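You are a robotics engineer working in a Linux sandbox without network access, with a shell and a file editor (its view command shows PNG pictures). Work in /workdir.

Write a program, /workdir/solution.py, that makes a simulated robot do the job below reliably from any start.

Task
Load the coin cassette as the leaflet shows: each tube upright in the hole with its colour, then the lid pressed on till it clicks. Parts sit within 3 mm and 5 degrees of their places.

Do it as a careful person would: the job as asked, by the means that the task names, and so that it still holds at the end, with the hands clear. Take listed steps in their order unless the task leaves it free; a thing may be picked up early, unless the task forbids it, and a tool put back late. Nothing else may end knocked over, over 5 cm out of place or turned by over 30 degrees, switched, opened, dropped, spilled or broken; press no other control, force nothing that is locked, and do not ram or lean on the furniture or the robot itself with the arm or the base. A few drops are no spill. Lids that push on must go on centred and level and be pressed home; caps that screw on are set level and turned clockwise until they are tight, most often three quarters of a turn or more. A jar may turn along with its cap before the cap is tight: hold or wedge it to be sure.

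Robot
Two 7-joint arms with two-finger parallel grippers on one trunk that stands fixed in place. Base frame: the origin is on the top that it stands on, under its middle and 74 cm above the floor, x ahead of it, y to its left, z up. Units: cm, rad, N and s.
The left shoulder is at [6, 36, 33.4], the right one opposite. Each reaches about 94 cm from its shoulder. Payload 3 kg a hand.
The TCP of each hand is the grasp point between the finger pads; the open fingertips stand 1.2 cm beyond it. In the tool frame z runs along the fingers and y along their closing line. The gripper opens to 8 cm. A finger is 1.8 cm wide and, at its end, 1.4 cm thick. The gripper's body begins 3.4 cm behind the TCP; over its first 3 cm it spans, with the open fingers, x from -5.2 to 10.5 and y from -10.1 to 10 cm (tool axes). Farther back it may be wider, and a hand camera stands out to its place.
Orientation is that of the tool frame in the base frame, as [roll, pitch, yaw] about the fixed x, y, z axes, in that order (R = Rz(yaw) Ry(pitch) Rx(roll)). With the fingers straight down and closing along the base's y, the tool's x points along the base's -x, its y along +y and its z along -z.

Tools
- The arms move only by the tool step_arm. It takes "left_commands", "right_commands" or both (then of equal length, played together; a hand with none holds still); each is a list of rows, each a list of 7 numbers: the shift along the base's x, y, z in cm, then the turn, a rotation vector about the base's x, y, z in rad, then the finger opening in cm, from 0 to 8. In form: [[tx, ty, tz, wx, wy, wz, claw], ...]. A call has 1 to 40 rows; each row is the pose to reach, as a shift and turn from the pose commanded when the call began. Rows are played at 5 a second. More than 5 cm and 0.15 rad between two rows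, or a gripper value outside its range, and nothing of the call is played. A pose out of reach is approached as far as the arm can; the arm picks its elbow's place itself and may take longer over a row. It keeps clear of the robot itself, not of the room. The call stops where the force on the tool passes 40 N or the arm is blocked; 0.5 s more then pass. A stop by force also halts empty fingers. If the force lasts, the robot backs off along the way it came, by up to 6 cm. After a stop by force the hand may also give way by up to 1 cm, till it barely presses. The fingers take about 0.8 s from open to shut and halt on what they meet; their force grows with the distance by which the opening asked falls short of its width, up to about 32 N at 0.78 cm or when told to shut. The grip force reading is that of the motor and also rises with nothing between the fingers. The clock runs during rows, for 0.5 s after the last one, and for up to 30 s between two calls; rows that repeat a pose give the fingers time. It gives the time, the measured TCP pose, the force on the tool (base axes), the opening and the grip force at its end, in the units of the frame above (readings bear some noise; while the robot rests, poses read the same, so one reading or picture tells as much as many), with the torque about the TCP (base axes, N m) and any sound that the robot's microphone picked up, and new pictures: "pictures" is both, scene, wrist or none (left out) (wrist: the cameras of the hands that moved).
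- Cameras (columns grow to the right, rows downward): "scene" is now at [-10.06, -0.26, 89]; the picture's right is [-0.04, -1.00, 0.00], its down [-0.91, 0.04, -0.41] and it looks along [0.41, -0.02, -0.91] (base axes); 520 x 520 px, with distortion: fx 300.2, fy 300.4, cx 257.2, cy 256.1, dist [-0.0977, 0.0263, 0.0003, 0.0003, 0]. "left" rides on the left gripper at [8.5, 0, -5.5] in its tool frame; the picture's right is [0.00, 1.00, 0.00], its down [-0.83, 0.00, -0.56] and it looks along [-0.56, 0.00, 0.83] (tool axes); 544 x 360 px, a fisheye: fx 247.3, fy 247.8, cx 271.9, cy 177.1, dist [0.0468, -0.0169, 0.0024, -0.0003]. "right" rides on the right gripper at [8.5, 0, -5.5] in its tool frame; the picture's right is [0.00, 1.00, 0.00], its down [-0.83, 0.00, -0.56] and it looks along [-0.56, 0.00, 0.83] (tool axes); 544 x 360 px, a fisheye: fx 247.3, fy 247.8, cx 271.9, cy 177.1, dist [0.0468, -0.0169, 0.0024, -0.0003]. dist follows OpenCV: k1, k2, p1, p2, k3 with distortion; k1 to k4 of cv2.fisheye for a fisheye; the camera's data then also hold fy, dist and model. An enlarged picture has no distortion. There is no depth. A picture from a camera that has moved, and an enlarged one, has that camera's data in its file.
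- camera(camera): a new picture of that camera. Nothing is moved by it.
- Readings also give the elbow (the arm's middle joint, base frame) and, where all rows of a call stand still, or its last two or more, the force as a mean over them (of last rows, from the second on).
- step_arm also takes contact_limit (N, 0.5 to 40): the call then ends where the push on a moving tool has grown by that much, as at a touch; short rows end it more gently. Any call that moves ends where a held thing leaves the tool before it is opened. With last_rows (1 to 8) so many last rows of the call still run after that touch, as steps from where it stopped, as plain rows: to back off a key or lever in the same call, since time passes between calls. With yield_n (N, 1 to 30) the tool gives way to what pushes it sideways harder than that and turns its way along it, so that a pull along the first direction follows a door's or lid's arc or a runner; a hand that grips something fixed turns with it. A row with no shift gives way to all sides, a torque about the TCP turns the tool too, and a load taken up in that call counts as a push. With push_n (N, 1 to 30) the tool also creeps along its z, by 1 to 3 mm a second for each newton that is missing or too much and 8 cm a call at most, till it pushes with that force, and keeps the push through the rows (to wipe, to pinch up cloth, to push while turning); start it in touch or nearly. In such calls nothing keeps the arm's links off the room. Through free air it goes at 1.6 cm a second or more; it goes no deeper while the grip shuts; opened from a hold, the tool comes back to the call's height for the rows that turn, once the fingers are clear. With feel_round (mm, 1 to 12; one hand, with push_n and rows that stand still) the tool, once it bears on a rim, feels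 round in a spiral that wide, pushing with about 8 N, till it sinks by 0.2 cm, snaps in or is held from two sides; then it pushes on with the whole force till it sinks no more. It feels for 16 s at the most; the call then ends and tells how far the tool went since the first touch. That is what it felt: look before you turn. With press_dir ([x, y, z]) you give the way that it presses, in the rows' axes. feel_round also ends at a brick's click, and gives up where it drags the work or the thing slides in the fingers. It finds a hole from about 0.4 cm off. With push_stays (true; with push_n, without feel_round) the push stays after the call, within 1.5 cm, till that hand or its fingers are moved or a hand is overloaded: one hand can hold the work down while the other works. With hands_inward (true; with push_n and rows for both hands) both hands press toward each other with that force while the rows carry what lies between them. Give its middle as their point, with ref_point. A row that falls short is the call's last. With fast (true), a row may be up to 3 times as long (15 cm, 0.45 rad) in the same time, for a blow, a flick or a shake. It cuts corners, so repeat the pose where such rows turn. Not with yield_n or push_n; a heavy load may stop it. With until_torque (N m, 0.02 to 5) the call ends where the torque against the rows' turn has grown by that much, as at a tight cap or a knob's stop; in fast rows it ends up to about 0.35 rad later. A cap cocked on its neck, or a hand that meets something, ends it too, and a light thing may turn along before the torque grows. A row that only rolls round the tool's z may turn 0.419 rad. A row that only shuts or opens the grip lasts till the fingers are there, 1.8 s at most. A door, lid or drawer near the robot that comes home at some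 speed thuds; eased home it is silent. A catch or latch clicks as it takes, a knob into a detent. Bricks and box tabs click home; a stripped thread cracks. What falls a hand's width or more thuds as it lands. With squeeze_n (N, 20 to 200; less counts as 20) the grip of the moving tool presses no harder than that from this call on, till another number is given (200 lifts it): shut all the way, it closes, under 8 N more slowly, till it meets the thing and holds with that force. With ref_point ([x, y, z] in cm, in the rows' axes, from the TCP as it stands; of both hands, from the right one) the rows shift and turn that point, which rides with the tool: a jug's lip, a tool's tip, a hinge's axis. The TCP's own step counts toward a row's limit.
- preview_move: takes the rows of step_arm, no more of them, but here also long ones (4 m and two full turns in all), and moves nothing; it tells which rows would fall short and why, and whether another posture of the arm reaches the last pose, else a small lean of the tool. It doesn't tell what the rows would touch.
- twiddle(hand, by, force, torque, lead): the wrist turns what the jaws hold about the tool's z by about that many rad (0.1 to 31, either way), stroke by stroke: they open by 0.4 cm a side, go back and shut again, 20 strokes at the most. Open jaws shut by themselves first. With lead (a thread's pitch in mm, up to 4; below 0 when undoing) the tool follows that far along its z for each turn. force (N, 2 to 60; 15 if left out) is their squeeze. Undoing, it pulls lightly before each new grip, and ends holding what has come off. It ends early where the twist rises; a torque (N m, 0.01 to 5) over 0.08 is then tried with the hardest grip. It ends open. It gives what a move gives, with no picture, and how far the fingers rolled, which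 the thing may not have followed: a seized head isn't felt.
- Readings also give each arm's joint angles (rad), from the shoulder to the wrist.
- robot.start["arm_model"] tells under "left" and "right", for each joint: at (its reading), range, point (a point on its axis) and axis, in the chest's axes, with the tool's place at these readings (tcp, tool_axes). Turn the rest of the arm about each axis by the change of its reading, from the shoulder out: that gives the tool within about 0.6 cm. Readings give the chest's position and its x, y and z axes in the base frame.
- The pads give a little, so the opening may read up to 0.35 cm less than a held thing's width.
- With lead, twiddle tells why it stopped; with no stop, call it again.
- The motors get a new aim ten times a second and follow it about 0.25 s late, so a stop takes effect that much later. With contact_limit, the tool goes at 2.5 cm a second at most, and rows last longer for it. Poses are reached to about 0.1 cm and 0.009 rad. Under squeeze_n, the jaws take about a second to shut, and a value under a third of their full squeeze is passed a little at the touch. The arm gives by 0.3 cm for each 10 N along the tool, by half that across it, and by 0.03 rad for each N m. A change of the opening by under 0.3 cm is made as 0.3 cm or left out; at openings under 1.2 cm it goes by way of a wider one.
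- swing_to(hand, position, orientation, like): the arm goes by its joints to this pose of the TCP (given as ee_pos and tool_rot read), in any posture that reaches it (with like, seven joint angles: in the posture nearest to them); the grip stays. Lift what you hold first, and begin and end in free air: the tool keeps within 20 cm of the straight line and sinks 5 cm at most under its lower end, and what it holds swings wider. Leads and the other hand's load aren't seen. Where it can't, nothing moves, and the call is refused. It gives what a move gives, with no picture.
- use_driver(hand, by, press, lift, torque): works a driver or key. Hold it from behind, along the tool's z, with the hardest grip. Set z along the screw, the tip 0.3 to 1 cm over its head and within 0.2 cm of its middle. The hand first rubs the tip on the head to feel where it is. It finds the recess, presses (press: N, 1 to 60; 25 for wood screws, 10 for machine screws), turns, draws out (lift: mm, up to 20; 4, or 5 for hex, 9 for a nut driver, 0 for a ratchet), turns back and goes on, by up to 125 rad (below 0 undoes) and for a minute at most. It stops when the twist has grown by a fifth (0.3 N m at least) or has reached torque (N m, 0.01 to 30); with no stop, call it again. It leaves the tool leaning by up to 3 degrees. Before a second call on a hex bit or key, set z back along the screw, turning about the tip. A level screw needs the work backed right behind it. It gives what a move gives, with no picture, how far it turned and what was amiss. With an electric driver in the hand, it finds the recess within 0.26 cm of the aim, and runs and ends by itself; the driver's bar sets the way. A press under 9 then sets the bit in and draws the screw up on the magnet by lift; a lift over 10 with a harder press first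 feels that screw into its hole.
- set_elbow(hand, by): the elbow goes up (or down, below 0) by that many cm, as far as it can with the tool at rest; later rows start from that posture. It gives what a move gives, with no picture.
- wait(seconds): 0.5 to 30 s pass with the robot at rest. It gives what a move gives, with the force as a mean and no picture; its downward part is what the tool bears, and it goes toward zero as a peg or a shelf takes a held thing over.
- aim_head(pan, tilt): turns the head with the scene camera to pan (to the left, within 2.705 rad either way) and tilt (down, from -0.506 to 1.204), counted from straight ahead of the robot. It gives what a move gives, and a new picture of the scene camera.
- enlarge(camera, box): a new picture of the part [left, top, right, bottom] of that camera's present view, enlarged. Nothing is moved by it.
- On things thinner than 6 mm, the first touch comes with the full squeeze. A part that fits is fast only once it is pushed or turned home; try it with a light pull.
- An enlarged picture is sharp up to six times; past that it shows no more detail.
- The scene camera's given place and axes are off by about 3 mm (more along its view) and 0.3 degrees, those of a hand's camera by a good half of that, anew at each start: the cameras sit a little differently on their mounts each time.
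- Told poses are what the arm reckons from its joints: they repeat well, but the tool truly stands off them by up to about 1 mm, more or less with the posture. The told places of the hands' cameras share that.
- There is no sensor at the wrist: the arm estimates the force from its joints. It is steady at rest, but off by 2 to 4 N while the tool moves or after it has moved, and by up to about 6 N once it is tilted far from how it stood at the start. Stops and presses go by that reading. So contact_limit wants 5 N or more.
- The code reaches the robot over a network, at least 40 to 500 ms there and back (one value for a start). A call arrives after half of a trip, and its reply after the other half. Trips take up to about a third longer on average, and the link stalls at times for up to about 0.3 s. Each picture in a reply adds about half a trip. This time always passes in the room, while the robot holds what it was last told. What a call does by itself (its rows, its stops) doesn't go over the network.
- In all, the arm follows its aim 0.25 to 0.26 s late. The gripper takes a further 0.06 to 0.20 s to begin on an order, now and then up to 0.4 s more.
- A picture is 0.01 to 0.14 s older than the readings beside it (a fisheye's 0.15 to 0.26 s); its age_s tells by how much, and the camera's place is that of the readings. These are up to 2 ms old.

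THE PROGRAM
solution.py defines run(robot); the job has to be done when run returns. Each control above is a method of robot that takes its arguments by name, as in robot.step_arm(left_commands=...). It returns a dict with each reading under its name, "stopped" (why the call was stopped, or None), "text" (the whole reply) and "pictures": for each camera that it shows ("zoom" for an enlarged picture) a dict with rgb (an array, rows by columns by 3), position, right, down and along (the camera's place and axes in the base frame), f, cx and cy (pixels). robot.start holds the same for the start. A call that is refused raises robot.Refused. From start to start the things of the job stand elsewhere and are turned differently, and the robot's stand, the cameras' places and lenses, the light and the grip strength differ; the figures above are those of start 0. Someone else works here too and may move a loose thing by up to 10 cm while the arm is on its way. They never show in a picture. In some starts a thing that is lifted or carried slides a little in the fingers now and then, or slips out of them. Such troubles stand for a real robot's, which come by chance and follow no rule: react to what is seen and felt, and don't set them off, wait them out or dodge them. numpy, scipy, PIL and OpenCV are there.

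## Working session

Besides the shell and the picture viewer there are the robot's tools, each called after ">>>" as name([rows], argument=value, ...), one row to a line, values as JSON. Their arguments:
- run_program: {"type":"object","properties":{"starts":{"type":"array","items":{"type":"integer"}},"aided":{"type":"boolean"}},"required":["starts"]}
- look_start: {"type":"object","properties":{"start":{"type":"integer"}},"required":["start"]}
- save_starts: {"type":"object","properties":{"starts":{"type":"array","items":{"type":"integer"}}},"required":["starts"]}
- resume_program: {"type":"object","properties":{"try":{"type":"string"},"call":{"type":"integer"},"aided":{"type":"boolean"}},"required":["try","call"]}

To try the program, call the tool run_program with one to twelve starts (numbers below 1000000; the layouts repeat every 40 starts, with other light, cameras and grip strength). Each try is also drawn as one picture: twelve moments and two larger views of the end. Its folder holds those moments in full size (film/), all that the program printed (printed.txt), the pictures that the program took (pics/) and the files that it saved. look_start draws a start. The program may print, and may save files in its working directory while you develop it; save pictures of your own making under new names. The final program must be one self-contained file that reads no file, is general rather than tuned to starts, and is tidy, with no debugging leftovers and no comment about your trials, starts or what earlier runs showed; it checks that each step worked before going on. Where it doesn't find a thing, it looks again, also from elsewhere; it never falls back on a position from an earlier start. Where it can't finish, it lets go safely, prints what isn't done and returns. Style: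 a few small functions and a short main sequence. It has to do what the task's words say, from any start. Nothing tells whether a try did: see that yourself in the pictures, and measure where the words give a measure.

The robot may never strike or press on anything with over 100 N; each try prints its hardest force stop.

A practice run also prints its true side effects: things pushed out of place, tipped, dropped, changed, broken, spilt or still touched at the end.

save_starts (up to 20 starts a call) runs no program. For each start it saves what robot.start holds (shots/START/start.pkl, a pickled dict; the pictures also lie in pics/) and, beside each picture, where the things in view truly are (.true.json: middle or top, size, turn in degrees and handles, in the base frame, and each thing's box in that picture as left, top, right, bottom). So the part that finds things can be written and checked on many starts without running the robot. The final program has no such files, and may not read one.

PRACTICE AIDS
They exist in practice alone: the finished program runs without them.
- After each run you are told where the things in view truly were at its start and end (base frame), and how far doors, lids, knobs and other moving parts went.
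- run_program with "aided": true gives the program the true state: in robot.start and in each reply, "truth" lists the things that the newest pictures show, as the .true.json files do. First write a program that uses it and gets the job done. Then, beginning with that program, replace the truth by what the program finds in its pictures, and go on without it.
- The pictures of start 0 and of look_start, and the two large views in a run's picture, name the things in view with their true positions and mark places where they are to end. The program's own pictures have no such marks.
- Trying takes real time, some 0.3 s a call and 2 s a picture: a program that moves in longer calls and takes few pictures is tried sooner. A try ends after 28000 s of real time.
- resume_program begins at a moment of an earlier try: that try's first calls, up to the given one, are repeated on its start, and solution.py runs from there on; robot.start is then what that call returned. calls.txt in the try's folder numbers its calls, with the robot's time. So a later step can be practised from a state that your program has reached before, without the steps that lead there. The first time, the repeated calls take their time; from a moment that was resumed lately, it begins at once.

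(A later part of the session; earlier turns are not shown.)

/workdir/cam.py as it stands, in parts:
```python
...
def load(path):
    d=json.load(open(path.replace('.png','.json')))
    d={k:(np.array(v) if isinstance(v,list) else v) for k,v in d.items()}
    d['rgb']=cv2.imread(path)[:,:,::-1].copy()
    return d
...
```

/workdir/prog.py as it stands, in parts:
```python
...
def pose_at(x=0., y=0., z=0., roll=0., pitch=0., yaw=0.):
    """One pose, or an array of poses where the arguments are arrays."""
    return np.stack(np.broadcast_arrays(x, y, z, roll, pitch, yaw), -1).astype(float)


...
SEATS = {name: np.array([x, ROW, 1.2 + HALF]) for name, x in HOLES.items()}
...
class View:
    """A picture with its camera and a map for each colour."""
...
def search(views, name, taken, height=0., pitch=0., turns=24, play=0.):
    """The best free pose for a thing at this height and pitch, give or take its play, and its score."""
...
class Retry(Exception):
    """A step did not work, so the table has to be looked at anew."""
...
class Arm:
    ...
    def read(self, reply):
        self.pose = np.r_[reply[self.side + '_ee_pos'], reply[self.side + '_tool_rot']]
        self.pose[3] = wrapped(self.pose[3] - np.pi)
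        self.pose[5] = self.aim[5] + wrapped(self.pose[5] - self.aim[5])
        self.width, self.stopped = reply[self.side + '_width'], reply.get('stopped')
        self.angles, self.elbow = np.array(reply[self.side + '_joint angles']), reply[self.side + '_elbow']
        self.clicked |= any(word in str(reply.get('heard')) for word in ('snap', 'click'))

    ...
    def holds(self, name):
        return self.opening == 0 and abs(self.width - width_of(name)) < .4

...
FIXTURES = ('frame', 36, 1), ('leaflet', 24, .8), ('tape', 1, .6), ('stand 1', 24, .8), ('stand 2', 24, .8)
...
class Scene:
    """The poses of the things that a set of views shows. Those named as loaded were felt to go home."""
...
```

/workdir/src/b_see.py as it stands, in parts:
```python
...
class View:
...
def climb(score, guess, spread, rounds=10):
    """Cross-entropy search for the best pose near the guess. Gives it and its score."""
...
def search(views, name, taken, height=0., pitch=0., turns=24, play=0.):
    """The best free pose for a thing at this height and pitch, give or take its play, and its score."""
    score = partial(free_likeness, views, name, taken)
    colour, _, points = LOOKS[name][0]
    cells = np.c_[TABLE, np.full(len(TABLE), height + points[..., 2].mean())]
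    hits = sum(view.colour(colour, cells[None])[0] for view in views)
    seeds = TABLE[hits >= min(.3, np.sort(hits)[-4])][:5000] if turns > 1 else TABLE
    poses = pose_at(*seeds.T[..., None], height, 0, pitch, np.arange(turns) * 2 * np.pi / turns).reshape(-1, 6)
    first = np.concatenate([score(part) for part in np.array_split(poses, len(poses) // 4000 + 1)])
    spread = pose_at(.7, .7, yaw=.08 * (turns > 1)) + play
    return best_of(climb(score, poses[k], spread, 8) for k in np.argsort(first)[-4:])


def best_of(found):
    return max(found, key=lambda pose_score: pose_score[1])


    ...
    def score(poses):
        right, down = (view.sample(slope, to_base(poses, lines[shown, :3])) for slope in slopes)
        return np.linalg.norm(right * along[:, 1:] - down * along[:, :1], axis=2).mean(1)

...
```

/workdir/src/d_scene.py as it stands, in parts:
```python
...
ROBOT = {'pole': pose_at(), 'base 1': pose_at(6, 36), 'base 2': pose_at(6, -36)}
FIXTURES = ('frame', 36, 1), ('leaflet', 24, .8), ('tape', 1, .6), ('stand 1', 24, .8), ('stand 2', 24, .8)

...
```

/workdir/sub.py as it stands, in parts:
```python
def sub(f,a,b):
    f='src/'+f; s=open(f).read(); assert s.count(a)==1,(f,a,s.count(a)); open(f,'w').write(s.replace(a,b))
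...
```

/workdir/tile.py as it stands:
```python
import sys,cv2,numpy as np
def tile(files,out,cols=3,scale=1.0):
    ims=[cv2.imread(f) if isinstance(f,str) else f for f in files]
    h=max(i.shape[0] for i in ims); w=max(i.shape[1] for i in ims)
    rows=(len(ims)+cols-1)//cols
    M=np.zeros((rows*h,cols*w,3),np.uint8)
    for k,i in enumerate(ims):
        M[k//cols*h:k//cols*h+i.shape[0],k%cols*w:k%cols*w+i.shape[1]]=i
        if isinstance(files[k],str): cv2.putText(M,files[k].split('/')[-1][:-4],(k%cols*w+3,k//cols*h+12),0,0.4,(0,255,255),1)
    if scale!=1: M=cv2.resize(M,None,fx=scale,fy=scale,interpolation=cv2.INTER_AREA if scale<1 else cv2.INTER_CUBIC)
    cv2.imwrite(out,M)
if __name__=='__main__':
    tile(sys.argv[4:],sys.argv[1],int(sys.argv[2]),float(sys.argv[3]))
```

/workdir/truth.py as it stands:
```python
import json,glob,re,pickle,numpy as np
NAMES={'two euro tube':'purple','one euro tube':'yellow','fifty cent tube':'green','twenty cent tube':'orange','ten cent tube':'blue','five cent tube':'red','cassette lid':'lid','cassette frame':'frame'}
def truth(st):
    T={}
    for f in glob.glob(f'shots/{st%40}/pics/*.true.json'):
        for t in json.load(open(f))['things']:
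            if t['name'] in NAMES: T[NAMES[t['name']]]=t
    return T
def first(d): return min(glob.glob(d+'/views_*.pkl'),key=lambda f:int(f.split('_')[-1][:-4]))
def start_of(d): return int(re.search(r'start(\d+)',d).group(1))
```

```bash
cd /workdir && cat src/f_steps.py src/z_dbg.py build.sh
```

```text
# ---------------------------------------------------------------- the steps

PATIENCE = 14                                   # attempts for each thing
HANDOVER = pose_at(35, 0, 26, yaw=np.pi)        # between the arms and over all that is on the table


def approach(move, scene):
    """Go over the thing and look just where it is. Gives the hand's pose at it, or None if the move no longer fits."""
    name, arm, skew = move.name, move.arm, pose_at(yaw=move.skew)
    arm.opening = 0 if move.kind == DRAG else opening_for(name, move.skew)
    arm.move(*move.there)
    arm.raise_elbow()
    guess = np.r_[scene.things[name][:3], (arm.aim - skew + move.grip)[3:]]
    view = arm.look_at(to_base(guess, hull(name) * 1.3))
    doubt = pose_at(.5, .5, yaw=0 if is_standing(name, guess) else .06)
    pose = measure(view, name, [guess], doubt, pose_at(z=.15), {**without(scene.things, name, 'table'), 'hand': arm.pose})
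    if np.linalg.norm(pose[:2] - guess[:2]) > 2:
        raise Retry(f'{name}: it was moved')
    pose[2] = guess[2]
    hand, scene.things[name] = hand_for(pose, move.grip) + skew, pose
    if move.kind == DRAG:
        return hand
    if name in TUBES and abs(pose[4]) > 1 and coin_vote(view, name, pose) < -.04:
        scene.things[name] = flipped(pose)
        return None
    return hand if any(ways_on(arm, scene, name, move.grip, [(move.end, move.onward[-1])], [over(hand), hand])) else None


def reach_for(arm, name, hand):
    arm.move(over(hand))
    if not arm.feel_to(hand):
        raise Retry(f'{name}: something is in the way of the fingers')


def drag(arm, name, hand, shift):
    """Press the fingertips on a thing and draw it along."""
    reach_for(arm, name, hand + .3 * UP)
    arm.push_down(8)
    if arm.pose[2] < hand[2] - 1.3:
        raise Retry(f'{name}: the fingers missed it')
    arm.push_down(8, shift)
    arm.move(over(arm.aim))


def pick_up(arm, name, hand, grip):
    reach_for(arm, name, hand)
    arm.set_fingers(0)
    arm.grip = grip
    if not arm.holds(name):
        raise Retry(f'{name}: the fingers did not get it')


def check_grip(arm, name):
    """Measure how the thing sits in the fingers now: it may have slid down."""
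    view = arm.look_at(to_base(thing_in(arm.pose, arm.grip), hull(name) * (1.2, 1.2, 1.4))).within(arm.pose)
    if name == 'lid':
        slides, doubt, slack = [0, .5], pose_at(.3, .15, .2, 0, .02), pose_at(roll=.004, yaw=.004)
    else:
        slides, doubt, slack = [0, 1, 2], pose_at(.3, .15, 1, 0, .12), pose_at(roll=.004)
    guesses = arm.grip + pose_at(*np.outer(axes_of(arm.grip)[:, 2], -np.array(slides)))
    arm.grip = measure(view, name, guesses, doubt, slack, {'hand': pose_at()})


def check_frame(arm, scene, name):
    """Measure the frame's pose through the hand camera."""
    guess = scene.things['frame']
    reach = PIN if name == 'lid' else 6
    view = arm.look_at(to_base(guess, SEATS[name] * (1, 1, 0) + grid((-reach, reach), (-5, 4), (0, 5))))
    others = {**without(scene.things, 'frame', 'table'), 'hand': arm.pose, name: thing_in(arm.pose, arm.grip)}
    scene.things['frame'] = measure(
        view, 'frame', [guess], pose_at(.4, .4, yaw=.015), pose_at(z=.15, roll=.003, pitch=.003), others)


def carry(arm, scene, name, ends):
    """Take the held thing to the first of these ends that is in reach. Gives its pose there."""
    for corners, end in ways_on(arm, scene, name, arm.grip, ends):
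        arm.move(*corners[:-1])
        if not arm.feel_to(corners[-1], 15):
            raise Retry(arm.stopped or f'{name}: something is in its way')
        return end
    raise Retry(f'{name}: no way to carry it')


def let_go(arm, name):
    arm.set_fingers(opening_for(name))
    arm.move(over(arm.aim))


def set_down(arm, name, spot):
    """Lower the held thing straight and level onto the mat, and let go."""
    hand = hand_for(spot, arm.grip)
    arm.move(hand + 3 * UP)
    arm.feel_to(off_the_table(hand - .5 * UP), 6, .2)
    let_go(arm, name)


def line_up(arm, scene, name):
    """Bring the held thing just over its seat. Gives the hand's pose at the seat."""
    check_frame(arm, scene, name)
    check_grip(arm, name)
    seat = seat_of(name, scene.things['frame'])
    seat[3:] = 0, 0, arm.aim[5] + wrapped(seat[5] - arm.aim[5], np.pi)
    hand = hand_for(seat, arm.grip)
    height = max(arm.aim[2], hand[2] + 5.5)
    arm.move(np.r_[arm.aim[:2], height, hand[3:]], np.r_[hand[:2], height, hand[3:]], hand + 4 * UP)
    return hand


def slide_in(arm, hand):
    """Lower a tube into its hole, and tell whether it is in."""
    if not arm.feel_to(hand + .2 * UP, 8, .25) and arm.width > 1:
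        arm.push_down(12, feel_round=3)
    return arm.pose[2] < hand[2] + 1.5


def press_on(arm, hand):
    """Set the lid on the pins and press till it clicks, and tell whether it went down on them."""
    arm.feel_to(hand - .2 * UP, 8, .2)
    if arm.pose[2] > hand[2] + .5 and arm.width > 1:
        arm.push_down(10, feel_round=3)
    for force in (22, 30):
        if arm.pose[2] < hand[2] + .5 and not arm.clicked:
            arm.feel_to(arm.aim - 1.5 * UP, force, .05)
    return arm.clicked or arm.pose[2] < hand[2] + .5


def seat(arm, scene, name):
    """Put the held thing into its seat and let go. After a miss, back off and measure again.

    Gives False, with the lid still in the hand, where that goes down again and again without a click.
    """
    look, arm.clicked, times_down = arm.aim, False, 0
    for _ in range(4):
        hand = line_up(arm, scene, name)
        times_down += (slide_in if name in TUBES else press_on)(arm, hand)
        if times_down and (name in TUBES or arm.clicked):
            let_go(arm, name)
            return True
        arm.move(np.r_[hand[:2], max(look[2], hand[2] + 5.5), hand[3:]], look)
        if times_down == 2:
            return False
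    raise Retry(f'{name}: it does not go into its place')


def put_aside(arm, scene, name):
    """After a setback, set down what the hand still holds."""
    if arm.holds(name):
        try:
            set_down(arm, name, carry(arm, scene, name, ways_to_spot(arm, scene, name, arm.grip, arm.aim)))
        except Retry as setback:
            print(setback)
    if arm.holds(name):
        arm.feel_to(off_the_table(arm.aim - arm.aim[2] * UP))
    arm.set_fingers(opening_for(name))


def go_to_rest(arm, things):
    """Take the empty hand to the side of the table."""
    if abs(arm.aim - arm.rest).max() > .3:
        way = route(arm, in_the_way(arm, things), hand_points(arm.width), arm.rest, 18 if things else 41)
        try:
            arm.move(*way or [np.r_[arm.aim[:2], arm.rest[2], arm.aim[3:]]])
        except Retry as setback:
            print(setback)
        arm.set_fingers(8)
    arm.raise_elbow()
    arm.swing_to_rest()


def turn_over(giver, taker, scene):
    """Pass the lid to the other hand, which takes it by its other face, and set it down."""
    def facing(arm, back=0, roll=np.pi / 2):
        lid = HANDOVER + pose_at(y=arm.sign * back, roll=arm.sign * roll)
        return hand_for(lid, arm.grip * (1, 1, 1, 0, 0, 0))

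    taker.grip = pose_at(3.5, 0, -.7)
    carry(giver, scene, 'lid', [(HANDOVER, facing(giver, roll=0))])
    giver.move(facing(giver))
    taker.move(facing(taker, 25, 0) + 8 * UP, facing(taker, 6))
    if taker.feel_to(facing(taker)):
        taker.set_fingers(0)
    if taker.holds('lid'):
        giver, taker = taker, giver
    taker.set_fingers(8)
    taker.move(facing(taker, 6), facing(taker, 25, 0) + 8 * UP)
    go_to_rest(taker, scene.things)
    giver.move(facing(giver, roll=0))
    put_aside(giver, scene, 'lid')


def transfer(arms, move, scene, hand):
    """Take the thing to the end of the move, or to another that is as good, and tell whether it is seated."""
    name, arm = move.name, move.arm
    others = ways_to_seat(arm, scene, name, move.grip) if move.kind == SEAT else ways_to_spot(arm, scene, name, move.grip, hand)
    try:
        pick_up(arm, name, hand, move.grip)
        scene.things[name] = end = carry(arm, scene, name, [(move.end, move.onward[-1]), *others])
        if move.kind != SEAT:
            set_down(arm, name, end)
        elif seat(arm, scene, name):
            return True
        else:
            print('lid: no click, so it is upside down')
            turn_over(arm, arms[arm is arms[0]], scene)
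        return False
    except Retry:
        for arm in arms:
            put_aside(arm, scene, name)
        raise


def work_on(arms, scene, wanted):
    """Make the next move for the wanted thing, and tell whether that has put it into its seat."""
    for _ in range(3):
        move = plan(arms, scene, wanted)
        hand = approach(move, scene)
        if hand is None:
            go_to_rest(move.arm, scene.things)
        elif move.kind == DRAG:
            drag(move.arm, move.name, hand, move.onward[1] - move.onward[0])
            return False
        else:
            return transfer(arms, move, scene, hand)
    raise Retry(f'{wanted}: no way to take it on')


def run(robot):
    arms = [Arm(robot, side) for side in ('left', 'right')]
    head = View(robot.aim_head(pan=0, tilt=1.1)['pictures']['scene'])
    things, loaded, to_do, attempts, in_doubt = {}, [], list(SEATS), Counter(), False
    while to_do and attempts[to_do[0]] <= PATIENCE:
        for arm in arms:
            go_to_rest(arm, things)
        attempts[to_do[0]] += 1
        try:
            scene = survey(robot, arms, head, loaded, in_doubt)
            things, to_do, in_doubt = scene.things, [name for name in SEATS if name not in scene.seated], False
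            if to_do and attempts[to_do[0]] <= PATIENCE and work_on(arms, scene, to_do[0]):
                loaded.append(to_do[0])
        except Retry as setback:
            print(setback)
            in_doubt = True
    print('not done: ' + ', '.join(to_do) if to_do else 'done')


# ---- development hooks
import time as _t, pickle as _pk
np.set_printoptions(precision=2, suppress=True, linewidth=200)
_LOG = open('log.txt', 'w'); _N = [0]; _T0 = _t.time()
def _log(*a):
    print(f'[{_N[0]} {_t.time()-_T0:.0f}s]', *a, file=_LOG, flush=True)
class _Spy:
    def __init__(s, r): s._r = r; s.start = r.start; s.Refused = r.Refused
    def __getattr__(s, n):
        def f(**k):
            _N[0] += 1
            r = getattr(s._r, n)(**k)
            if n == 'step_arm':
                h = 'left' if 'left_commands' in k else 'right'
                o = {a: b for a, b in k.items() if 'commands' not in a}
                if o or r['stopped'] or r.get('heard'):
                    _log('  step', h, o, r[h + '_ee_pos'], 'F', r[h + '_force'], 'w', r[h + '_width'], (r['stopped'] or '')[:90], r.get('heard') or '')
            if n in ('set_elbow', 'swing_to'): _log('  ' + n, k['hand'], round(k.get('by', 0), 1), r[k['hand'] + '_elbow'], np.round(r[k['hand'] + '_joint angles'], 1).tolist(), (r['stopped'] or '')[:90])
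            if n == 'preview_move' and 'every row is in reach' not in r['text']: _log('  preview', r['text'][:160])
            return r
        return f
_fit = fit_edges; _Q = []
def fit_edges(*a):
    r = _fit(*a); _Q.append(r); return r
_measure = measure
def measure(view, name, guesses, doubt, slack, others):
    del _Q[:]; p = guess = guesses[0]
    try:
        p = _measure(view, name, guesses, doubt, slack, others); return p
    finally:
        b = max(_Q[2::3], key=lambda f: f[1])
        _log('  fit', name, guess.round(3).tolist(), '->', b[0].round(3).tolist(), 'q', [round(float(f[1]), 2) for f in _Q[2::3]], 'col %.2f' % likeness([view], name, b[0][None])[0])
        _pk.dump((view.picture, view.eye, view.axes, name, guess, doubt, slack, others, b[0]), open(f'fit_{_N[0]:03d}_{name}.pkl', 'wb'))
_keep = Scene.keep
def keep(s, name, pose, score, least):
    s.__dict__.setdefault('txt', []).append(f'{name} {score:.2f} ({pose[0]:.1f},{pose[1]:.1f},{pose[2]:.1f} p{np.degrees(pose[4]):.0f} y{np.degrees(pose[5]):.0f})'); _keep(s, name, pose, score, least)
Scene.keep = keep
_sinit = Scene.__init__
def sinit(s, *a):
    _sinit(s, *a); _log('SURVEY', len(s.views), '; '.join(s.txt), s.seated, 'wall', s.things.get('wall', [0])[0]); _pk.dump([v.picture for v in s.views], open(f'views_{_N[0]:03d}.pkl', 'wb'))
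    _pk.dump((s.things, s.bare(grid(np.arange(-10, 80.1, 1), np.arange(-70, 70.1, 1))[None])[0].reshape(91, 141), s.seated), open(f'scene_{_N[0]:03d}.pkl', 'wb'))
Scene.__init__ = sinit
_plan = plan
def plan(arms, scene, name):
    p = _plan(arms, scene, name); _log('PLAN', p.name, p.arm.side, 'there', *p.there, 'grip', p.grip, 'top %.0f' % max(c[2] for c in p.onward), 'SEAT STAND LAY DRAG'.split()[p.kind], p.end[[0, 1, 5]] if p.kind else ''); _log('  carry', *p.onward); return p
_vote = coin_vote
def coin_vote(*a):
    v = _vote(*a); _log('  vote', a[1], round(v, 2)); return v
_ri = Retry.__init__
def _rinit(s, *a): _ri(s, *a); _log('RETRY', *a)
Retry.__init__ = _rinit
_run = run
def _spy(robot):
    s = _Spy(robot)
    if 'arm_model' not in s.start or len(s.start.get('pictures') or {}) < 3:
        st = dict(s.start)
        if 'arm_model' not in st: st = {**_pk.load(open('/workdir/shots/0/start.pkl', 'rb')), **st}
        st['pictures'] = {c: robot.camera(camera=c)['pictures'][c] for c in ('left', 'right', 'scene')}
        s.start = st
    return s
def run(robot): _run(_spy(robot)); _log('END')
#!/bin/sh
cat src/a_*.py src/b_*.py src/c_*.py src/d_*.py src/e_*.py src/f_*.py > prog.py
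if [ "$1" = clean ]; then cp prog.py solution.py; else cat prog.py src/z_dbg.py $1 > solution.py; fi
python -c "import ast;ast.parse(open('solution.py').read())" && wc -l prog.py
```

```bash
cd /workdir && cat sub.py t_all.py lg.sh && ls runs | tail -20 && ls runs/026_start7 | head -80 && ls shots
```

```text
def sub(f,a,b):
    f='src/'+f; s=open(f).read(); assert s.count(a)==1,(f,a,s.count(a)); open(f,'w').write(s.replace(a,b))
def between(f,a,b,new):
    f='src/'+f; s=open(f).read(); i=s.index(a); j=s.index(b,i) if b else len(s); open(f,'w').write(s[:i]+new+s[j:])
import sys,time
from truth import *
exec(open('prog.py').read())
for d in sys.argv[1:]:
    f=d if d.endswith('.pkl') else first(d); T=truth(start_of(d)); t=time.time()
    P=pickle.load(open(f,'rb')); sc=Scene([View(p) for p in P],[],len(P)>4); s=f[5:]+f' {len(sc.views)}v '
    for n in SEATS:
        if n not in sc.things: s+=f'{n[0]}:MISSING '; continue
        p=sc.things[n]; e=np.linalg.norm(p[:3]-T[n]['centre']) if n in T else -1
        s+=f'{n[0]}:{sc.scores[n]:.1f}'+(f'!({p[0]:.1f},{p[1]:.1f},{p[2]:.1f},p{np.degrees(p[4]):.0f})' if abs(e)>.9 and n not in sc.seated else '')+' '
    print(s,'wall %.0f'%sc.things['wall'][0],'' if sc.is_plain() else 'NOTPLAIN',f'{time.time()-t:.0f}s',flush=True)
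#!/bin/sh
# short view of logs: repeated lines are folded
for d in "$@"; do echo "== $d"; grep -v -e '  carry' -e "  set_elbow" -e 'SURVEY' -e '  vote' $d/log.txt | grep -v "contact_limit': [0-9]*}.*  $" | grep -v "contact_limit': 6}" | sed -E 's/ hand would fall short: row [0-9, ]*\(row [0-9]*: the arm / /; s/; (another|no clear).*//; s/stopped in row [0-9]* \([a-z]* hand\)://; s/; the commanded.*//; s/ [0-9]+s\]/]/; s/ +/ /g' | awk '/ fit/{ n=split($0,a,"col "); split($0,b," q \\["); if (a[2]+0>0.4 && b[2]+0>0.55) next } /PLAN/{ sub(/there.*grip/,"grip") } / preview/{k=$3 $4 $5 $6 $7 $8; if (k==last){c++; next} last=k} !/ preview/{last=""} {if(c){print "   +" c " more"; c=0} print}' | cut -c1-${W:-150}; done
022_start10
022_start13
022_start14
022_start17
022_start18
022_start24
022_start4
022_start5
022_start6
022_start7
022_start8
023_start14
024_start14
025_start10
026_start13
026_start24
026_start5
026_start6
026_start7
026_start8
calls.txt
film.png
fit_049_purple.pkl
fit_086_purple.pkl
fit_096_frame.pkl
fit_097_purple.pkl
fit_1020_lid.pkl
fit_1029_frame.pkl
fit_1030_lid.pkl
fit_1063_lid.pkl
fit_1073_frame.pkl
fit_1074_lid.pkl
fit_127_yellow.pkl
fit_172_yellow.pkl
fit_181_frame.pkl
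fit_182_yellow.pkl
fit_223_green.pkl
fit_257_green.pkl
fit_308_green.pkl
fit_362_green.pkl
fit_396_green.pkl
fit_442_green.pkl
fit_452_frame.pkl
fit_453_green.pkl
fit_480_orange.pkl
fit_489_frame.pkl
fit_490_orange.pkl
fit_567_blue.pkl
fit_632_blue.pkl
fit_700_blue.pkl
fit_762_blue.pkl
fit_824_blue.pkl
fit_834_frame.pkl
fit_835_blue.pkl
fit_894_red.pkl
fit_903_frame.pkl
fit_904_red.pkl
fit_958_lid.pkl
log.txt
printed.txt
scene_015.pkl
scene_071.pkl
scene_1008.pkl
scene_1051.pkl
scene_1088.pkl
scene_1102.pkl
scene_112.pkl
scene_157.pkl
scene_198.pkl
scene_244.pkl
scene_283.pkl
scene_337.pkl
scene_383.pkl
scene_429.pkl
scene_467.pkl
scene_507.pkl
scene_521.pkl
scene_535.pkl
scene_549.pkl
scene_594.pkl
scene_662.pkl
scene_723.pkl
scene_737.pkl
scene_783.pkl
scene_797.pkl
scene_811.pkl
scene_852.pkl
scene_866.pkl
scene_880.pkl
scene_918.pkl
scene_932.pkl
scene_980.pkl
scene_994.pkl
solution.py
views_015.pkl
views_071.pkl
views_1008.pkl
views_1051.pkl
views_1088.pkl
views_1102.pkl
0
1
10
11
12
13
14
15
16
17
18
19
2
20
21
22
23
24
25
26
27
28
29
3
4
5
6
7
8
9
```

```bash
cd /workdir; cat t_true.py t_survey.py | head -80
```

```text
from truth import *
exec(open('prog.py').read())
D=[(truth(start_of(d)),pickle.load(open(first(d),'rb'))) for d in sorted(glob.glob('runs/01[67]_*'))]
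D.append(({'purple':dict(centre=(21.1,-5.7,5.25),tilt=0)},pickle.load(open('runs/017_start7/views_067.pkl','rb'))))
D.append(({'green':dict(centre=(16.6,-45.2,5.25),tilt=0)},pickle.load(open('runs/017_start6/views_186.pkl','rb'))))
base=dict(COLOURS)
for label,ch in (('now',{}),('v.4',dict(mat=(70,150,.14,.38,.4,9))),('v.55',dict(mat=(70,150,.14,.38,.55,9))),('v.55s',dict(mat=(85,135,.16,.36,.55,9))),('v.7s',dict(mat=(85,135,.16,.36,.7,9)))):
    COLOURS.update(base); COLOURS.update(ch); S={n:[] for n in TUBES}; B=[]
    for T,P in D:
        views=[View(p) for p in P]
        B.append(np.mean([(v.colour('mat',TABLE[None]@np.eye(2,3))[0]>.6).mean() for v in views]+[0])*1.25)
        B[-1]=(B[-1],(np.max([v.colour('mat',TABLE[None]@np.eye(2,3))[0] for v in views],0)>.6).mean())
        for n in TUBES:
            if n in T and T[n]['tilt']<5: S[n].append(climb(partial(likeness,views,n),pose_at(*T[n]['centre']),pose_at(.2,.2),4)[1])
    print(label,np.mean(B,0).round(3),np.min(B,0).round(3),{n[0]:np.percentile(S[n],(0,50)).round(1).tolist() for n in S},flush=True)
import glob,json,time,sys
from cam import load
exec(open('src/a_shapes.py').read()+open('src/b_see.py').read())
N=dict(zip(['two euro tube','one euro tube','fifty cent tube','twenty cent tube','ten cent tube','five cent tube'],TUBES)); N.update({'cassette frame':'frame','cassette lid':'lid','tube stand':'stand'})
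for d in sorted(glob.glob('runs/009_start*')):
    T=json.load(open(d+'/truth.json')); t0=time.time()
    V=[View(load(f'{d}/pics/{f}.png')) for f in('009_zoom','007_left','008_right')]
    s=d[14:]+' '
    def err(name,p):
        t=[t for t in T if N.get(t['name'])==name][0]
        return f"{np.hypot(*(t['centre'][:2]-p[:2])):.1f}"+('L' if t['tilt'] else '')
    K={n:search(V,n,0,turns=t)[0] for n,t in(('frame',36),('tape',1),('leaflet',24))}
    s+=str(K['frame'][:2].round())
    for n,r in TUBES.items():
        p,v=search(V,n,HALF+.35,turns=1,taken=K); q,w=search(V,n,r,np.pi/2,taken=K)
        b=p if v>w else q
        SOLIDS['x']=[box(7,7,20)]; K2={**K,'x':b*[1,1,0,0,0,0]}
        op,o=max(search(V,n,HALF+.35,turns=1,taken=K2),search(V,n,r,np.pi/2,taken=K2),key=lambda a:a[1])
        s+=f"{n[0]} {v:.2f}|{w:.2f}|{o:.2f}({err(n,b)}) "+(str(op[:3].round()) if o>.55 else '')
    print(s,flush=True)
```

```bash
cd /workdir && cp -r src src_v4 && cat > t_fix.py <<'E'
import sys,time,glob,pickle
exec(open('prog.py').read())
np.set_printoptions(precision=1,suppress=True)
for f in sys.argv[1:]:
    V=[View(p) for p in pickle.load(open(f,'rb'))]; things={}; s=f[5:]+f' {len(V)}v '; t=time.time()
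    for name,turns,least in FIXTURES:
        p,sc=search(V,name.split()[0],things,turns=turns)
        if sc>least: things[name]=p
        s+=f'{name} {sc:.2f} ({p[0]:.1f},{p[1]:.1f},{np.degrees(p[5]):.0f}) '
    print(s,f'{time.time()-t:.0f}s',flush=True)
E
export OMP_NUM_THREADS=1; timeout 500 python t_fix.py runs/026_start7/views_{467,507,521,723,783,852,1088}.pkl runs/026_start8/views_778.pkl; cat truth.py; cat sv.py pk.py
```

```text
026_start7/views_467.pkl 4v frame 2.97 (23.6,-16.8,175) leaflet 3.43 (47.1,-14.2,-1) tape 0.93 (66.8,-57.5,0) stand 1 2.56 (35.6,17.6,95) stand 2 1.51 (31.8,-39.9,87)  5s
026_start7/views_507.pkl 4v frame 2.43 (51.7,-7.0,88) leaflet 2.50 (46.4,-13.1,-4) tape 0.94 (66.8,-57.5,0) stand 1 2.63 (35.6,17.6,275) stand 2 1.50 (31.8,-39.9,87)  5s
026_start7/views_521.pkl 8v frame 4.71 (51.5,-7.0,88) leaflet 5.77 (46.3,-13.9,-1) tape 0.93 (66.9,-57.4,0) stand 1 5.44 (35.5,17.4,95) stand 2 2.47 (36.3,8.7,275)  11s
026_start7/views_723.pkl 4v frame 2.29 (51.9,-5.4,88) leaflet 2.60 (46.6,-12.9,-3) tape 0.94 (66.8,-57.5,0) stand 1 2.62 (35.6,17.6,95) stand 2 1.64 (31.8,-39.9,267)  5s
026_start7/views_783.pkl 4v frame 2.23 (51.9,-3.6,87) leaflet 2.69 (46.4,-12.9,-4) tape 0.93 (66.8,-57.5,0) stand 1 2.65 (35.5,17.6,275) stand 2 1.64 (31.8,-39.9,87)  4s
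026_start7/views_852.pkl 4v frame 2.22 (51.9,-5.4,88) leaflet 2.98 (46.6,-12.9,-3) tape 0.94 (66.8,-57.5,0) stand 1 2.61 (35.5,17.6,95) stand 2 1.63 (31.8,-39.9,87)  4s
026_start7/views_1088.pkl 4v frame 2.24 (51.9,-3.5,88) leaflet 2.58 (46.4,-13.0,-4) tape 0.93 (66.8,-57.5,0) stand 1 2.68 (35.5,17.6,95) stand 2 1.61 (31.9,-39.9,267)  4s
026_start8/views_778.pkl 8v frame 4.82 (52.1,-3.0,90) leaflet 5.27 (47.7,-17.6,-0) tape 1.83 (60.7,-58.4,0) stand 1 6.59 (16.6,3.6,235) stand 2 3.97 (40.3,-34.8,79)  10s
import json,glob,re,pickle,numpy as np
NAMES={'two euro tube':'purple','one euro tube':'yellow','fifty cent tube':'green','twenty cent tube':'orange','ten cent tube':'blue','five cent tube':'red','cassette lid':'lid','cassette frame':'frame'}
def truth(st):
    T={}
    for f in glob.glob(f'shots/{st%40}/pics/*.true.json'):
        for t in json.load(open(f))['things']:
            if t['name'] in NAMES: T[NAMES[t['name']]]=t
    return T
def first(d): return min(glob.glob(d+'/views_*.pkl'),key=lambda f:int(f.split('_')[-1][:-4]))
def start_of(d): return int(re.search(r'start(\d+)',d).group(1))
import sys,pickle,glob
from tile import tile
exec(open('prog.py').read())
# sv.py run call x y radius [...] : crops of all views (survey at or before that call) round a place
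def latest(d,n,kind='views'):
    return max((f for f in glob.glob(f'runs/{d}/{kind}_*.pkl') if int(f.split('_')[-1][:-4])<=int(n)),key=lambda f:int(f.split('_')[-1][:-4]))
if __name__=='__main__':
  ims=[]; a=sys.argv[1:]
  while a:
    d,n,x,y,r=a[:5]; a=a[5:]; x,y,r=float(x),float(y),float(r); row=[]
    for p in pickle.load(open(latest(d,n),'rb')):
        v=View(p); u=v.pixels(grid((x-r,x+r),(y-r,y+r),(0,11))); c=(u.min(0)+u.max(0))/2; h=np.ptp(u,axis=0).max()/2
        M=np.array([[1,0,h-c[0]],[0,1,h-c[1]]])*100/h
        row.append(cv2.warpAffine((255*(p['rgb']/255.)**.7).astype(np.uint8)[:,:,::-1],M,(200,200),flags=cv2.INTER_CUBIC))
    ims+=(row+[row[0]*0]*8)[:8]
  tile(ims,'v/a.png',8)
import sys, pickle, cv2, numpy as np
ims=[]
for f in sys.argv[2:]:
    d=pickle.load(open(f,'rb')); im=d[0]['rgb'].copy()
    s=640/max(im.shape[:2]); im=cv2.resize(im,None,fx=s,fy=s,interpolation=cv2.INTER_AREA)
    c=np.zeros((max(im.shape[0],440),640,3),np.uint8); c[:im.shape[0],:im.shape[1]]=im
    cv2.putText(c,f.split('/',1)[1],(5,15),0,.5,(255,255,0),1); ims.append(c)
h=max(i.shape[0] for i in ims); ims=[np.pad(i,((0,h-i.shape[0]),(0,0),(0,0))) for i in ims]
n=int(sys.argv[1])
while len(ims)%n: ims.append(ims[0]*0)
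cv2.imwrite('v/a.png',np.vstack([np.hstack(ims[i:i+n]) for i in range(0,len(ims),n)])[...,::-1])
```

```bash
cd /workdir && cat > /tmp/e.py <<'E'
from sub import *
sub('d_scene.py',"FIXTURES = ('frame', 36, 1), ('leaflet', 24, .8), ('tape', 1, .6), ('stand 1', 24, .8), ('stand 2', 24, .8)",
"""# Name, turns to try and least score. The leaflet shows pictures of the frame, so it claims its place first.
FIXTURES = ('leaflet', 24, .8), ('frame', 36, 1), ('tape', 1, .6), ('stand 1', 24, .8), ('stand 2', 24, .8)""")
E
PYTHONPATH=. python /tmp/e.py && ./build.sh && export OMP_NUM_THREADS=1; timeout 500 python t_fix.py runs/026_start7/views_{467,507,521,723,783,852,1088}.pkl runs/026_start8/views_778.pkl; ls runs/02[2356]*/views_* | wc -l
```

```text
1178 prog.py
026_start7/views_467.pkl 4v leaflet 3.43 (47.1,-14.2,-1) frame 2.97 (23.6,-16.8,175) tape 0.93 (66.8,-57.5,0) stand 1 2.56 (35.6,17.6,95) stand 2 1.51 (31.8,-39.9,87)  5s
026_start7/views_507.pkl 4v leaflet 3.43 (47.1,-14.1,-1) frame 3.01 (23.6,-16.8,174) tape 0.94 (66.8,-57.5,0) stand 1 2.63 (35.6,17.6,275) stand 2 1.50 (31.8,-39.9,87)  5s
026_start7/views_521.pkl 8v leaflet 7.50 (47.0,-14.6,-1) frame 5.89 (23.5,-17.1,174) tape 0.93 (66.8,-57.5,0) stand 1 5.44 (35.5,17.4,95) stand 2 2.47 (36.3,8.7,275)  11s
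026_start7/views_723.pkl 4v leaflet 3.26 (47.2,-13.9,-2) frame 2.98 (23.6,-16.8,174) tape 0.94 (66.8,-57.5,0) stand 1 2.62 (35.6,17.6,95) stand 2 1.64 (31.8,-39.9,267)  5s
026_start7/views_783.pkl 4v leaflet 3.59 (47.2,-13.8,-2) frame 3.00 (23.6,-16.8,175) tape 0.93 (66.8,-57.5,0) stand 1 2.65 (35.5,17.6,275) stand 2 1.64 (31.8,-39.9,87)  4s
026_start7/views_852.pkl 4v leaflet 3.58 (47.2,-13.8,-2) frame 2.96 (23.5,-16.8,174) tape 0.94 (66.8,-57.5,0) stand 1 2.61 (35.5,17.6,95) stand 2 1.63 (31.8,-39.9,87)  4s
026_start7/views_1088.pkl 4v leaflet 3.51 (47.2,-13.8,-2) frame 3.17 (24.5,-16.9,174) tape 0.93 (66.8,-57.5,0) stand 1 2.68 (35.5,17.6,95) stand 2 1.61 (31.9,-39.9,267)  5s
026_start8/views_778.pkl 8v leaflet 8.61 (47.9,-10.3,-0) frame 7.17 (35.0,-9.0,255) tape 1.83 (60.7,-58.4,0) stand 1 6.59 (16.6,3.6,235) stand 2 3.97 (40.3,-34.8,79)  10s
213
```

```bash
cd /workdir && cat > /tmp/e.py <<'E'
from sub import *
sub('b_see.py',"""    spread = pose_at(.7, .7, yaw=.08 * (turns > 1)) + play
    return best_of(climb(score, poses[k], spread, 8) for k in np.argsort(first)[-4:])""",
"""    poses, spread = poses[np.argsort(-first)[:2000]], pose_at(.7, .7, yaw=.08 * (turns > 1)) + play
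    by_area = np.sort(np.unique(poses[:, :2] // 10, axis=0, return_index=True)[1])
    return best_of(climb(score, poses[k], spread, 8) for k in {0, 1, 2, *by_area[:4]})""")
sub('f_steps.py',"""            raise Retry(arm.stopped or f'{name}: something is in its way')
        return end""","""            raise Retry(arm.stopped or f'{name}: something is in its way')
        if not arm.holds(name):
            raise Retry(f'{name}: it has slipped out')
        return end""")
E
PYTHONPATH=. python /tmp/e.py && ./build.sh && cat > t_cmp.py <<'E'
# compare the survey of the present code with the saved scenes
import sys,time,glob,pickle
exec(open('prog.py').read())
np.set_printoptions(precision=1,suppress=True)
for f in sys.argv[1:]:
    T,_,seated=pickle.load(open(f.replace('views','scene'),'rb')); P=pickle.load(open(f,'rb')); t=time.time()
    sc=Scene([View(p) for p in P],list(seated),len(P)>4); s=''
    for n in ['frame','leaflet',*SEATS]:
        a,b=T.get(n),sc.things.get(n)
        if a is None and b is None: continue
        if a is None or b is None or np.linalg.norm((a-b)[:3])>(2 if n=='leaflet' else .8): s+=f' {n}: {None if a is None else a[:3]}->{None if b is None else b[:3]} {sc.scores.get(n,0):.1f}'
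    print(f[5:],len(P),f'{time.time()-t:.0f}s',s,flush=True)
E
export OMP_NUM_THREADS=1; cp prog.py /tmp/p.py; (timeout 3000 python t_cmp.py runs/026_start{5,6,7}/views_*.pkl > /tmp/c1.txt 2>&1 &); (timeout 3000 python t_cmp.py runs/026_start{8,13,24}/views_*.pkl > /tmp/c2.txt 2>&1 &); W=190 ./lg.sh runs/026_start7 | head -120
```

```text
1181 prog.py
== runs/026_start7
[32] preview right would meet the robot's body; short by 2.5 cm and 0.0 rad
   +7 more
[46] PLAN purple right grip [ 2.04 0. -1.84 0. -0.84 0. ] top 15 STAND [18. 3. 5.24]
[82] PLAN purple right grip [ 0. 0. -3.05 0. 0. 0. ] top 15 SEAT 
[123] PLAN yellow left grip [ 0. 0. -3.05 0. 0. 0. ] top 15 SEAT 
[135] step left {} [34.34, -8.8, 13.83] F [1.7, 1.5, 1.2] w 0.0 the held thing left the tool
[135] RETRY the held thing left the tool
[143] swing_to left 0 [1.2, 30.8, 65.29] [-0.9, -0.5, -0.0, 2.3, 0.1, 1.4, -2.5] 
[168] PLAN yellow left grip [ 0. 0. -3.05 0. 0. 0. ] top 15 SEAT 
[194] swing_to left 0 [1.29, 30.59, 65.31] [-0.9, -0.5, -0.0, 2.3, 0.1, 1.4, -2.5] 
[220] PLAN green right grip [ 0. 0. -2.75 0. 0. 0. ] top 15 STAND [54. 21. 4.19]
[254] PLAN green left grip [ 0. 0. -3.05 0. 0. 0. ] top 18 SEAT 
[263] step left {} [53.83, 20.97, 17.98] F [2.7, 1.2, -0.9] w 0.0 the held thing left the tool
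[263] RETRY the held thing left the tool
[305] PLAN green left grip [-2.58 0. -1. 0. 1.31 0. ] top 14 STAND [51. 30. 4.19]
[315] step left {} [51.12, 30.29, 13.94] F [1.2, 0.3, -0.5] w 0.0 the held thing left the tool
[315] RETRY the held thing left the tool
[359] PLAN green left grip [-2.58 -0. -1. 0. 1.31 0. ] top 14 STAND [48. 36. 0.52]
[393] PLAN green left grip [ 0. 0. -3.05 0. 0. 0. ] top 15 SEAT 
[402] step left {} [47.79, 35.8, 11.8] F [1.6, 0.0, 2.1] w 2.62 the force on the tool passed its limit at 41 N (the readings 
[402] RETRY the force on the tool passed its limit at 41 N (the readings are from after the stop)
[439] PLAN green left grip [ 0. 0. -3.05 0. 0. 0. ] top 18 SEAT 
[477] PLAN orange left grip [ 0. 0. -3.05 0. 0. 0. ] top 15 SEAT 
[480] fit orange [35.687, 12.404, 5.95, 0.0, 0.0, 1.571] -> [35.677, 11.901, 5.76, 0.0, 0.0, 1.571] q [0.75, 0.75] col 0.39
[503] swing_to left 0 [1.2, 30.6, 65.29] [-0.9, -0.5, -0.0, 2.3, 0.1, 1.4, -2.5] 
[507] RETRY yellow: no way to reach it
[521] RETRY yellow: no way to reach it
[535] RETRY yellow: no way to reach it
[552] preview left would meet the other arm; short by 1.6 cm and 0.105 rad
   +3 more
[563] PLAN blue left grip [ 0. 0. -3.05 0. 0. 0. ] top 23 SEAT 
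[574] step left {} [25.79, -24.18, 23.04] F [0.9, -0.8, 0.1] w 0.0 the held thing left the tool
[574] RETRY the held thing left the tool
[628] PLAN blue right grip [ 0.83 -0. -1.91 0. 2.44 0. ] top 18 LAY [ 48. -45. 2.62]
[642] step right {'contact_limit': 15} [49.74, -46.01, 7.75] F [-2.2, -2.7, 2.2] w 0.0 the held thing left the tool
[642] RETRY the held thing left the tool
[696] PLAN blue right grip [ 1.99 0. -3.29 0. 2.44 0. ] top 23 LAY [42. 39. 2.09]
[723] RETRY purple: no way to reach it
[759] PLAN blue left grip [-2.52 -0. -1.22 0. 1.31 0. ] top 14 STAND [39. 36. 2.62]
[762] fit blue [41.959, 39.779, 1.168, 0.0, 1.571, 2.071] -> [41.827, 39.509, 1.058, 0.0, 1.571, 2.03] q [0.51, 0.53] col 0.84
[783] RETRY green: no way to reach it
[797] RETRY purple: no way to reach it
[821] PLAN blue left grip [ 0. 0. -3.05 0. 0. 0. ] top 15 SEAT 
[842] preview left would meet the other arm; short by 0.8 cm and 0.0 rad
   +3 more
[846] RETRY the left hand fell short
[848] swing_to left 0 [2.32, 29.89, 65.31] [-1.0, -0.5, 0.0, 2.3, 0.1, 1.4, -2.5] 
[852] RETRY yellow: no way to reach it
[866] RETRY purple: no way to reach it
[890] PLAN red left grip [ 0. 0. -3.05 0. 0. 0. ] top 15 SEAT 
[911] RETRY the left hand fell short
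[914] swing_to left 0 [1.31, 30.79, 65.31] [-0.9, -0.5, -0.0, 2.3, 0.1, 1.4, -2.5] 
[918] RETRY purple: no way to reach it
[954] PLAN lid right grip [ 0. 0. -0.7 0. 0. 0. ] top 8 STAND [18. 6. 5.24]
[980] RETRY purple: no way to reach it
[994] RETRY yellow: no way to reach it
[1015] PLAN lid left grip [ 0. 0. -0.7 0. 0. 0. ] top 19 SEAT 
[1032] step left {} [24.49, -8.02, 18.98] F [1.8, 1.4, 0.4] w 0.0 the held thing left the tool
[1032] RETRY the held thing left the tool
[1058] PLAN lid left grip [ 0. 0. -0.7 0. 0. 0. ] top 19 SEAT 
[1074] fit lid [0.0, 0.0, -0.7, 0.0, 0.0, 0.0] -> [-0.053, 0.112, -0.974, 0.0, -0.003, -0.002] q [0.66, 0.65, 0.66] col 0.40
[1079] step left {'contact_limit': 22} [23.68, -18.02, 13.37] F [1.7, 0.2, 2.9] w 4.14 the force on the tool changed by as much as was asked; the snap
[1088] RETRY lid: no way to reach it
[1102] END
```

```bash
cd /workdir && sed -n '836,850p;905,916p' runs/026_start7/calls.txt | cut -c1-260; grep -E '^\[(8[34][0-9]|9[01][0-9]) ' runs/026_start7/log.txt | cut -c1-330
```

```text
836 1615.1 s step_arm
837 1616.8 s step_arm
838 1618.2 s step_arm
839 1622.1 s step_arm
840 1623.6 s step_arm
841 1625.2 s step_arm
842 1625.5 s preview_move
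843 1625.8 s preview_move
844 1626.1 s preview_move
845 1626.3 s preview_move
846 1627.5 s step_arm
847 1629.1 s step_arm
848 1632.5 s swing_to
849 1632.7 s enlarge
850 1632.9 s enlarge
905 1776.1 s step_arm
906 1777.8 s step_arm
907 1779.2 s step_arm
908 1783.1 s step_arm
909 1784.5 s step_arm
910 1786.2 s step_arm
911 1787.3 s step_arm
912 1788.8 s step_arm
913 1790.2 s set_elbow
914 1795.2 s swing_to
915 1795.4 s enlarge
916 1795.7 s enlarge
[833 2027s]   step left {'contact_limit': 15} [18.63, -9.95, 14.94] F [2.7, 1.3, -1.2] w 2.28  
[834 2029s]   fit frame [23.604, -17.117, 0.0, 0.0, 0.0, 3.037] -> [23.752, -17.482, -0.1, -0.003, -0.0, 3.021] q [0.69, 0.69] col 0.44
[835 2032s]   fit blue [0.0, 0.0, -3.05, 0.0, 0.0, 0.0] -> [0.05, 0.15, -3.203, 0.001, 0.01, 0.0] q [0.75, 0.75, 0.75, 0.66] col 0.92
[839 2043s]   step left {'contact_limit': 8} [17.98, -17.38, 9.76] F [0.9, -0.4, -0.5] w 2.28  
[842 2045s]   preview left hand would fall short: row 1 (row 1: the arm would meet the other arm; short by 0.8 cm and 0.0 rad; another posture of the arm reaches the last pose)
[843 2046s]   preview left hand would fall short: row 1 (row 1: the arm would meet the other arm; short by 0.8 cm and 0.0 rad; another posture of the arm reaches the last pose)
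[844 2046s]   preview left hand would fall short: row 1 (row 1: the arm would meet the other arm; short by 0.8 cm and 0.0 rad; another posture of the arm reaches the last pose)
[845 2047s]   preview left hand would fall short: row 1, 2 (row 1: the arm would meet the other arm; short by 5.8 cm and 0.0 rad; another posture of the arm reaches the last pose)
[846 2047s] RETRY the left hand fell short
[848 2050s]   swing_to left 0 [2.32, 29.89, 65.31] [-1.0, -0.5, 0.0, 2.3, 0.1, 1.4, -2.5] 
[902 2215s]   step left {'contact_limit': 15} [14.76, -9.53, 15.02] F [1.7, 1.0, -2.4] w 2.47  
[903 2217s]   fit frame [23.58, -17.112, 0.0, 0.0, 0.0, 3.038] -> [23.756, -17.455, -0.186, 0.002, 0.002, 3.031] q [0.7, 0.7] col 0.43
[904 2220s]   fit red [0.0, 0.0, -3.05, 0.0, 0.0, 0.0] -> [0.151, 0.154, -3.3, 0.001, 0.0, 0.0] q [0.75, 0.74, 0.71, 0.71] col 0.77
[908 2228s]   step left {'contact_limit': 8} [14.04, -16.9, 9.74] F [1.3, 0.1, -1.3] w 2.47  
[911 2231s] RETRY the left hand fell short
[913 2233s]   set_elbow left 1.8 [3.29, 20.71, 62.08] [-1.1, -0.3, 2.5, 2.3, 0.3, 0.7, -2.0] 
[914 2236s]   swing_to left 0 [1.31, 30.79, 65.31] [-0.9, -0.5, -0.0, 2.3, 0.1, 1.4, -2.5] 
[918 2254s] SURVEY 4 frame 2.21 (51.9,-5.4,0.0 p0 y88); leaflet 2.98 (46.7,-13.3,0.0 p0 y-2); tape 0.94 (66.8,-57.5,0.0 p0 y0); stand 1 2.68 (35.6,17.6,0.0 p0 y275); stand 2 1.61 (31.8,-39.9,0.0 p0 y266); red 1.49 (13.9,-15.4,5.2 p0 y0); blue 2.12 (18.0,-14.3,5.2 p0 y0); orange 1.22 (21.8,-17.2,5.2 p0 y0); green 1.51 (25.6,-15.4
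[918 2256s] RETRY purple: no way to reach it
```

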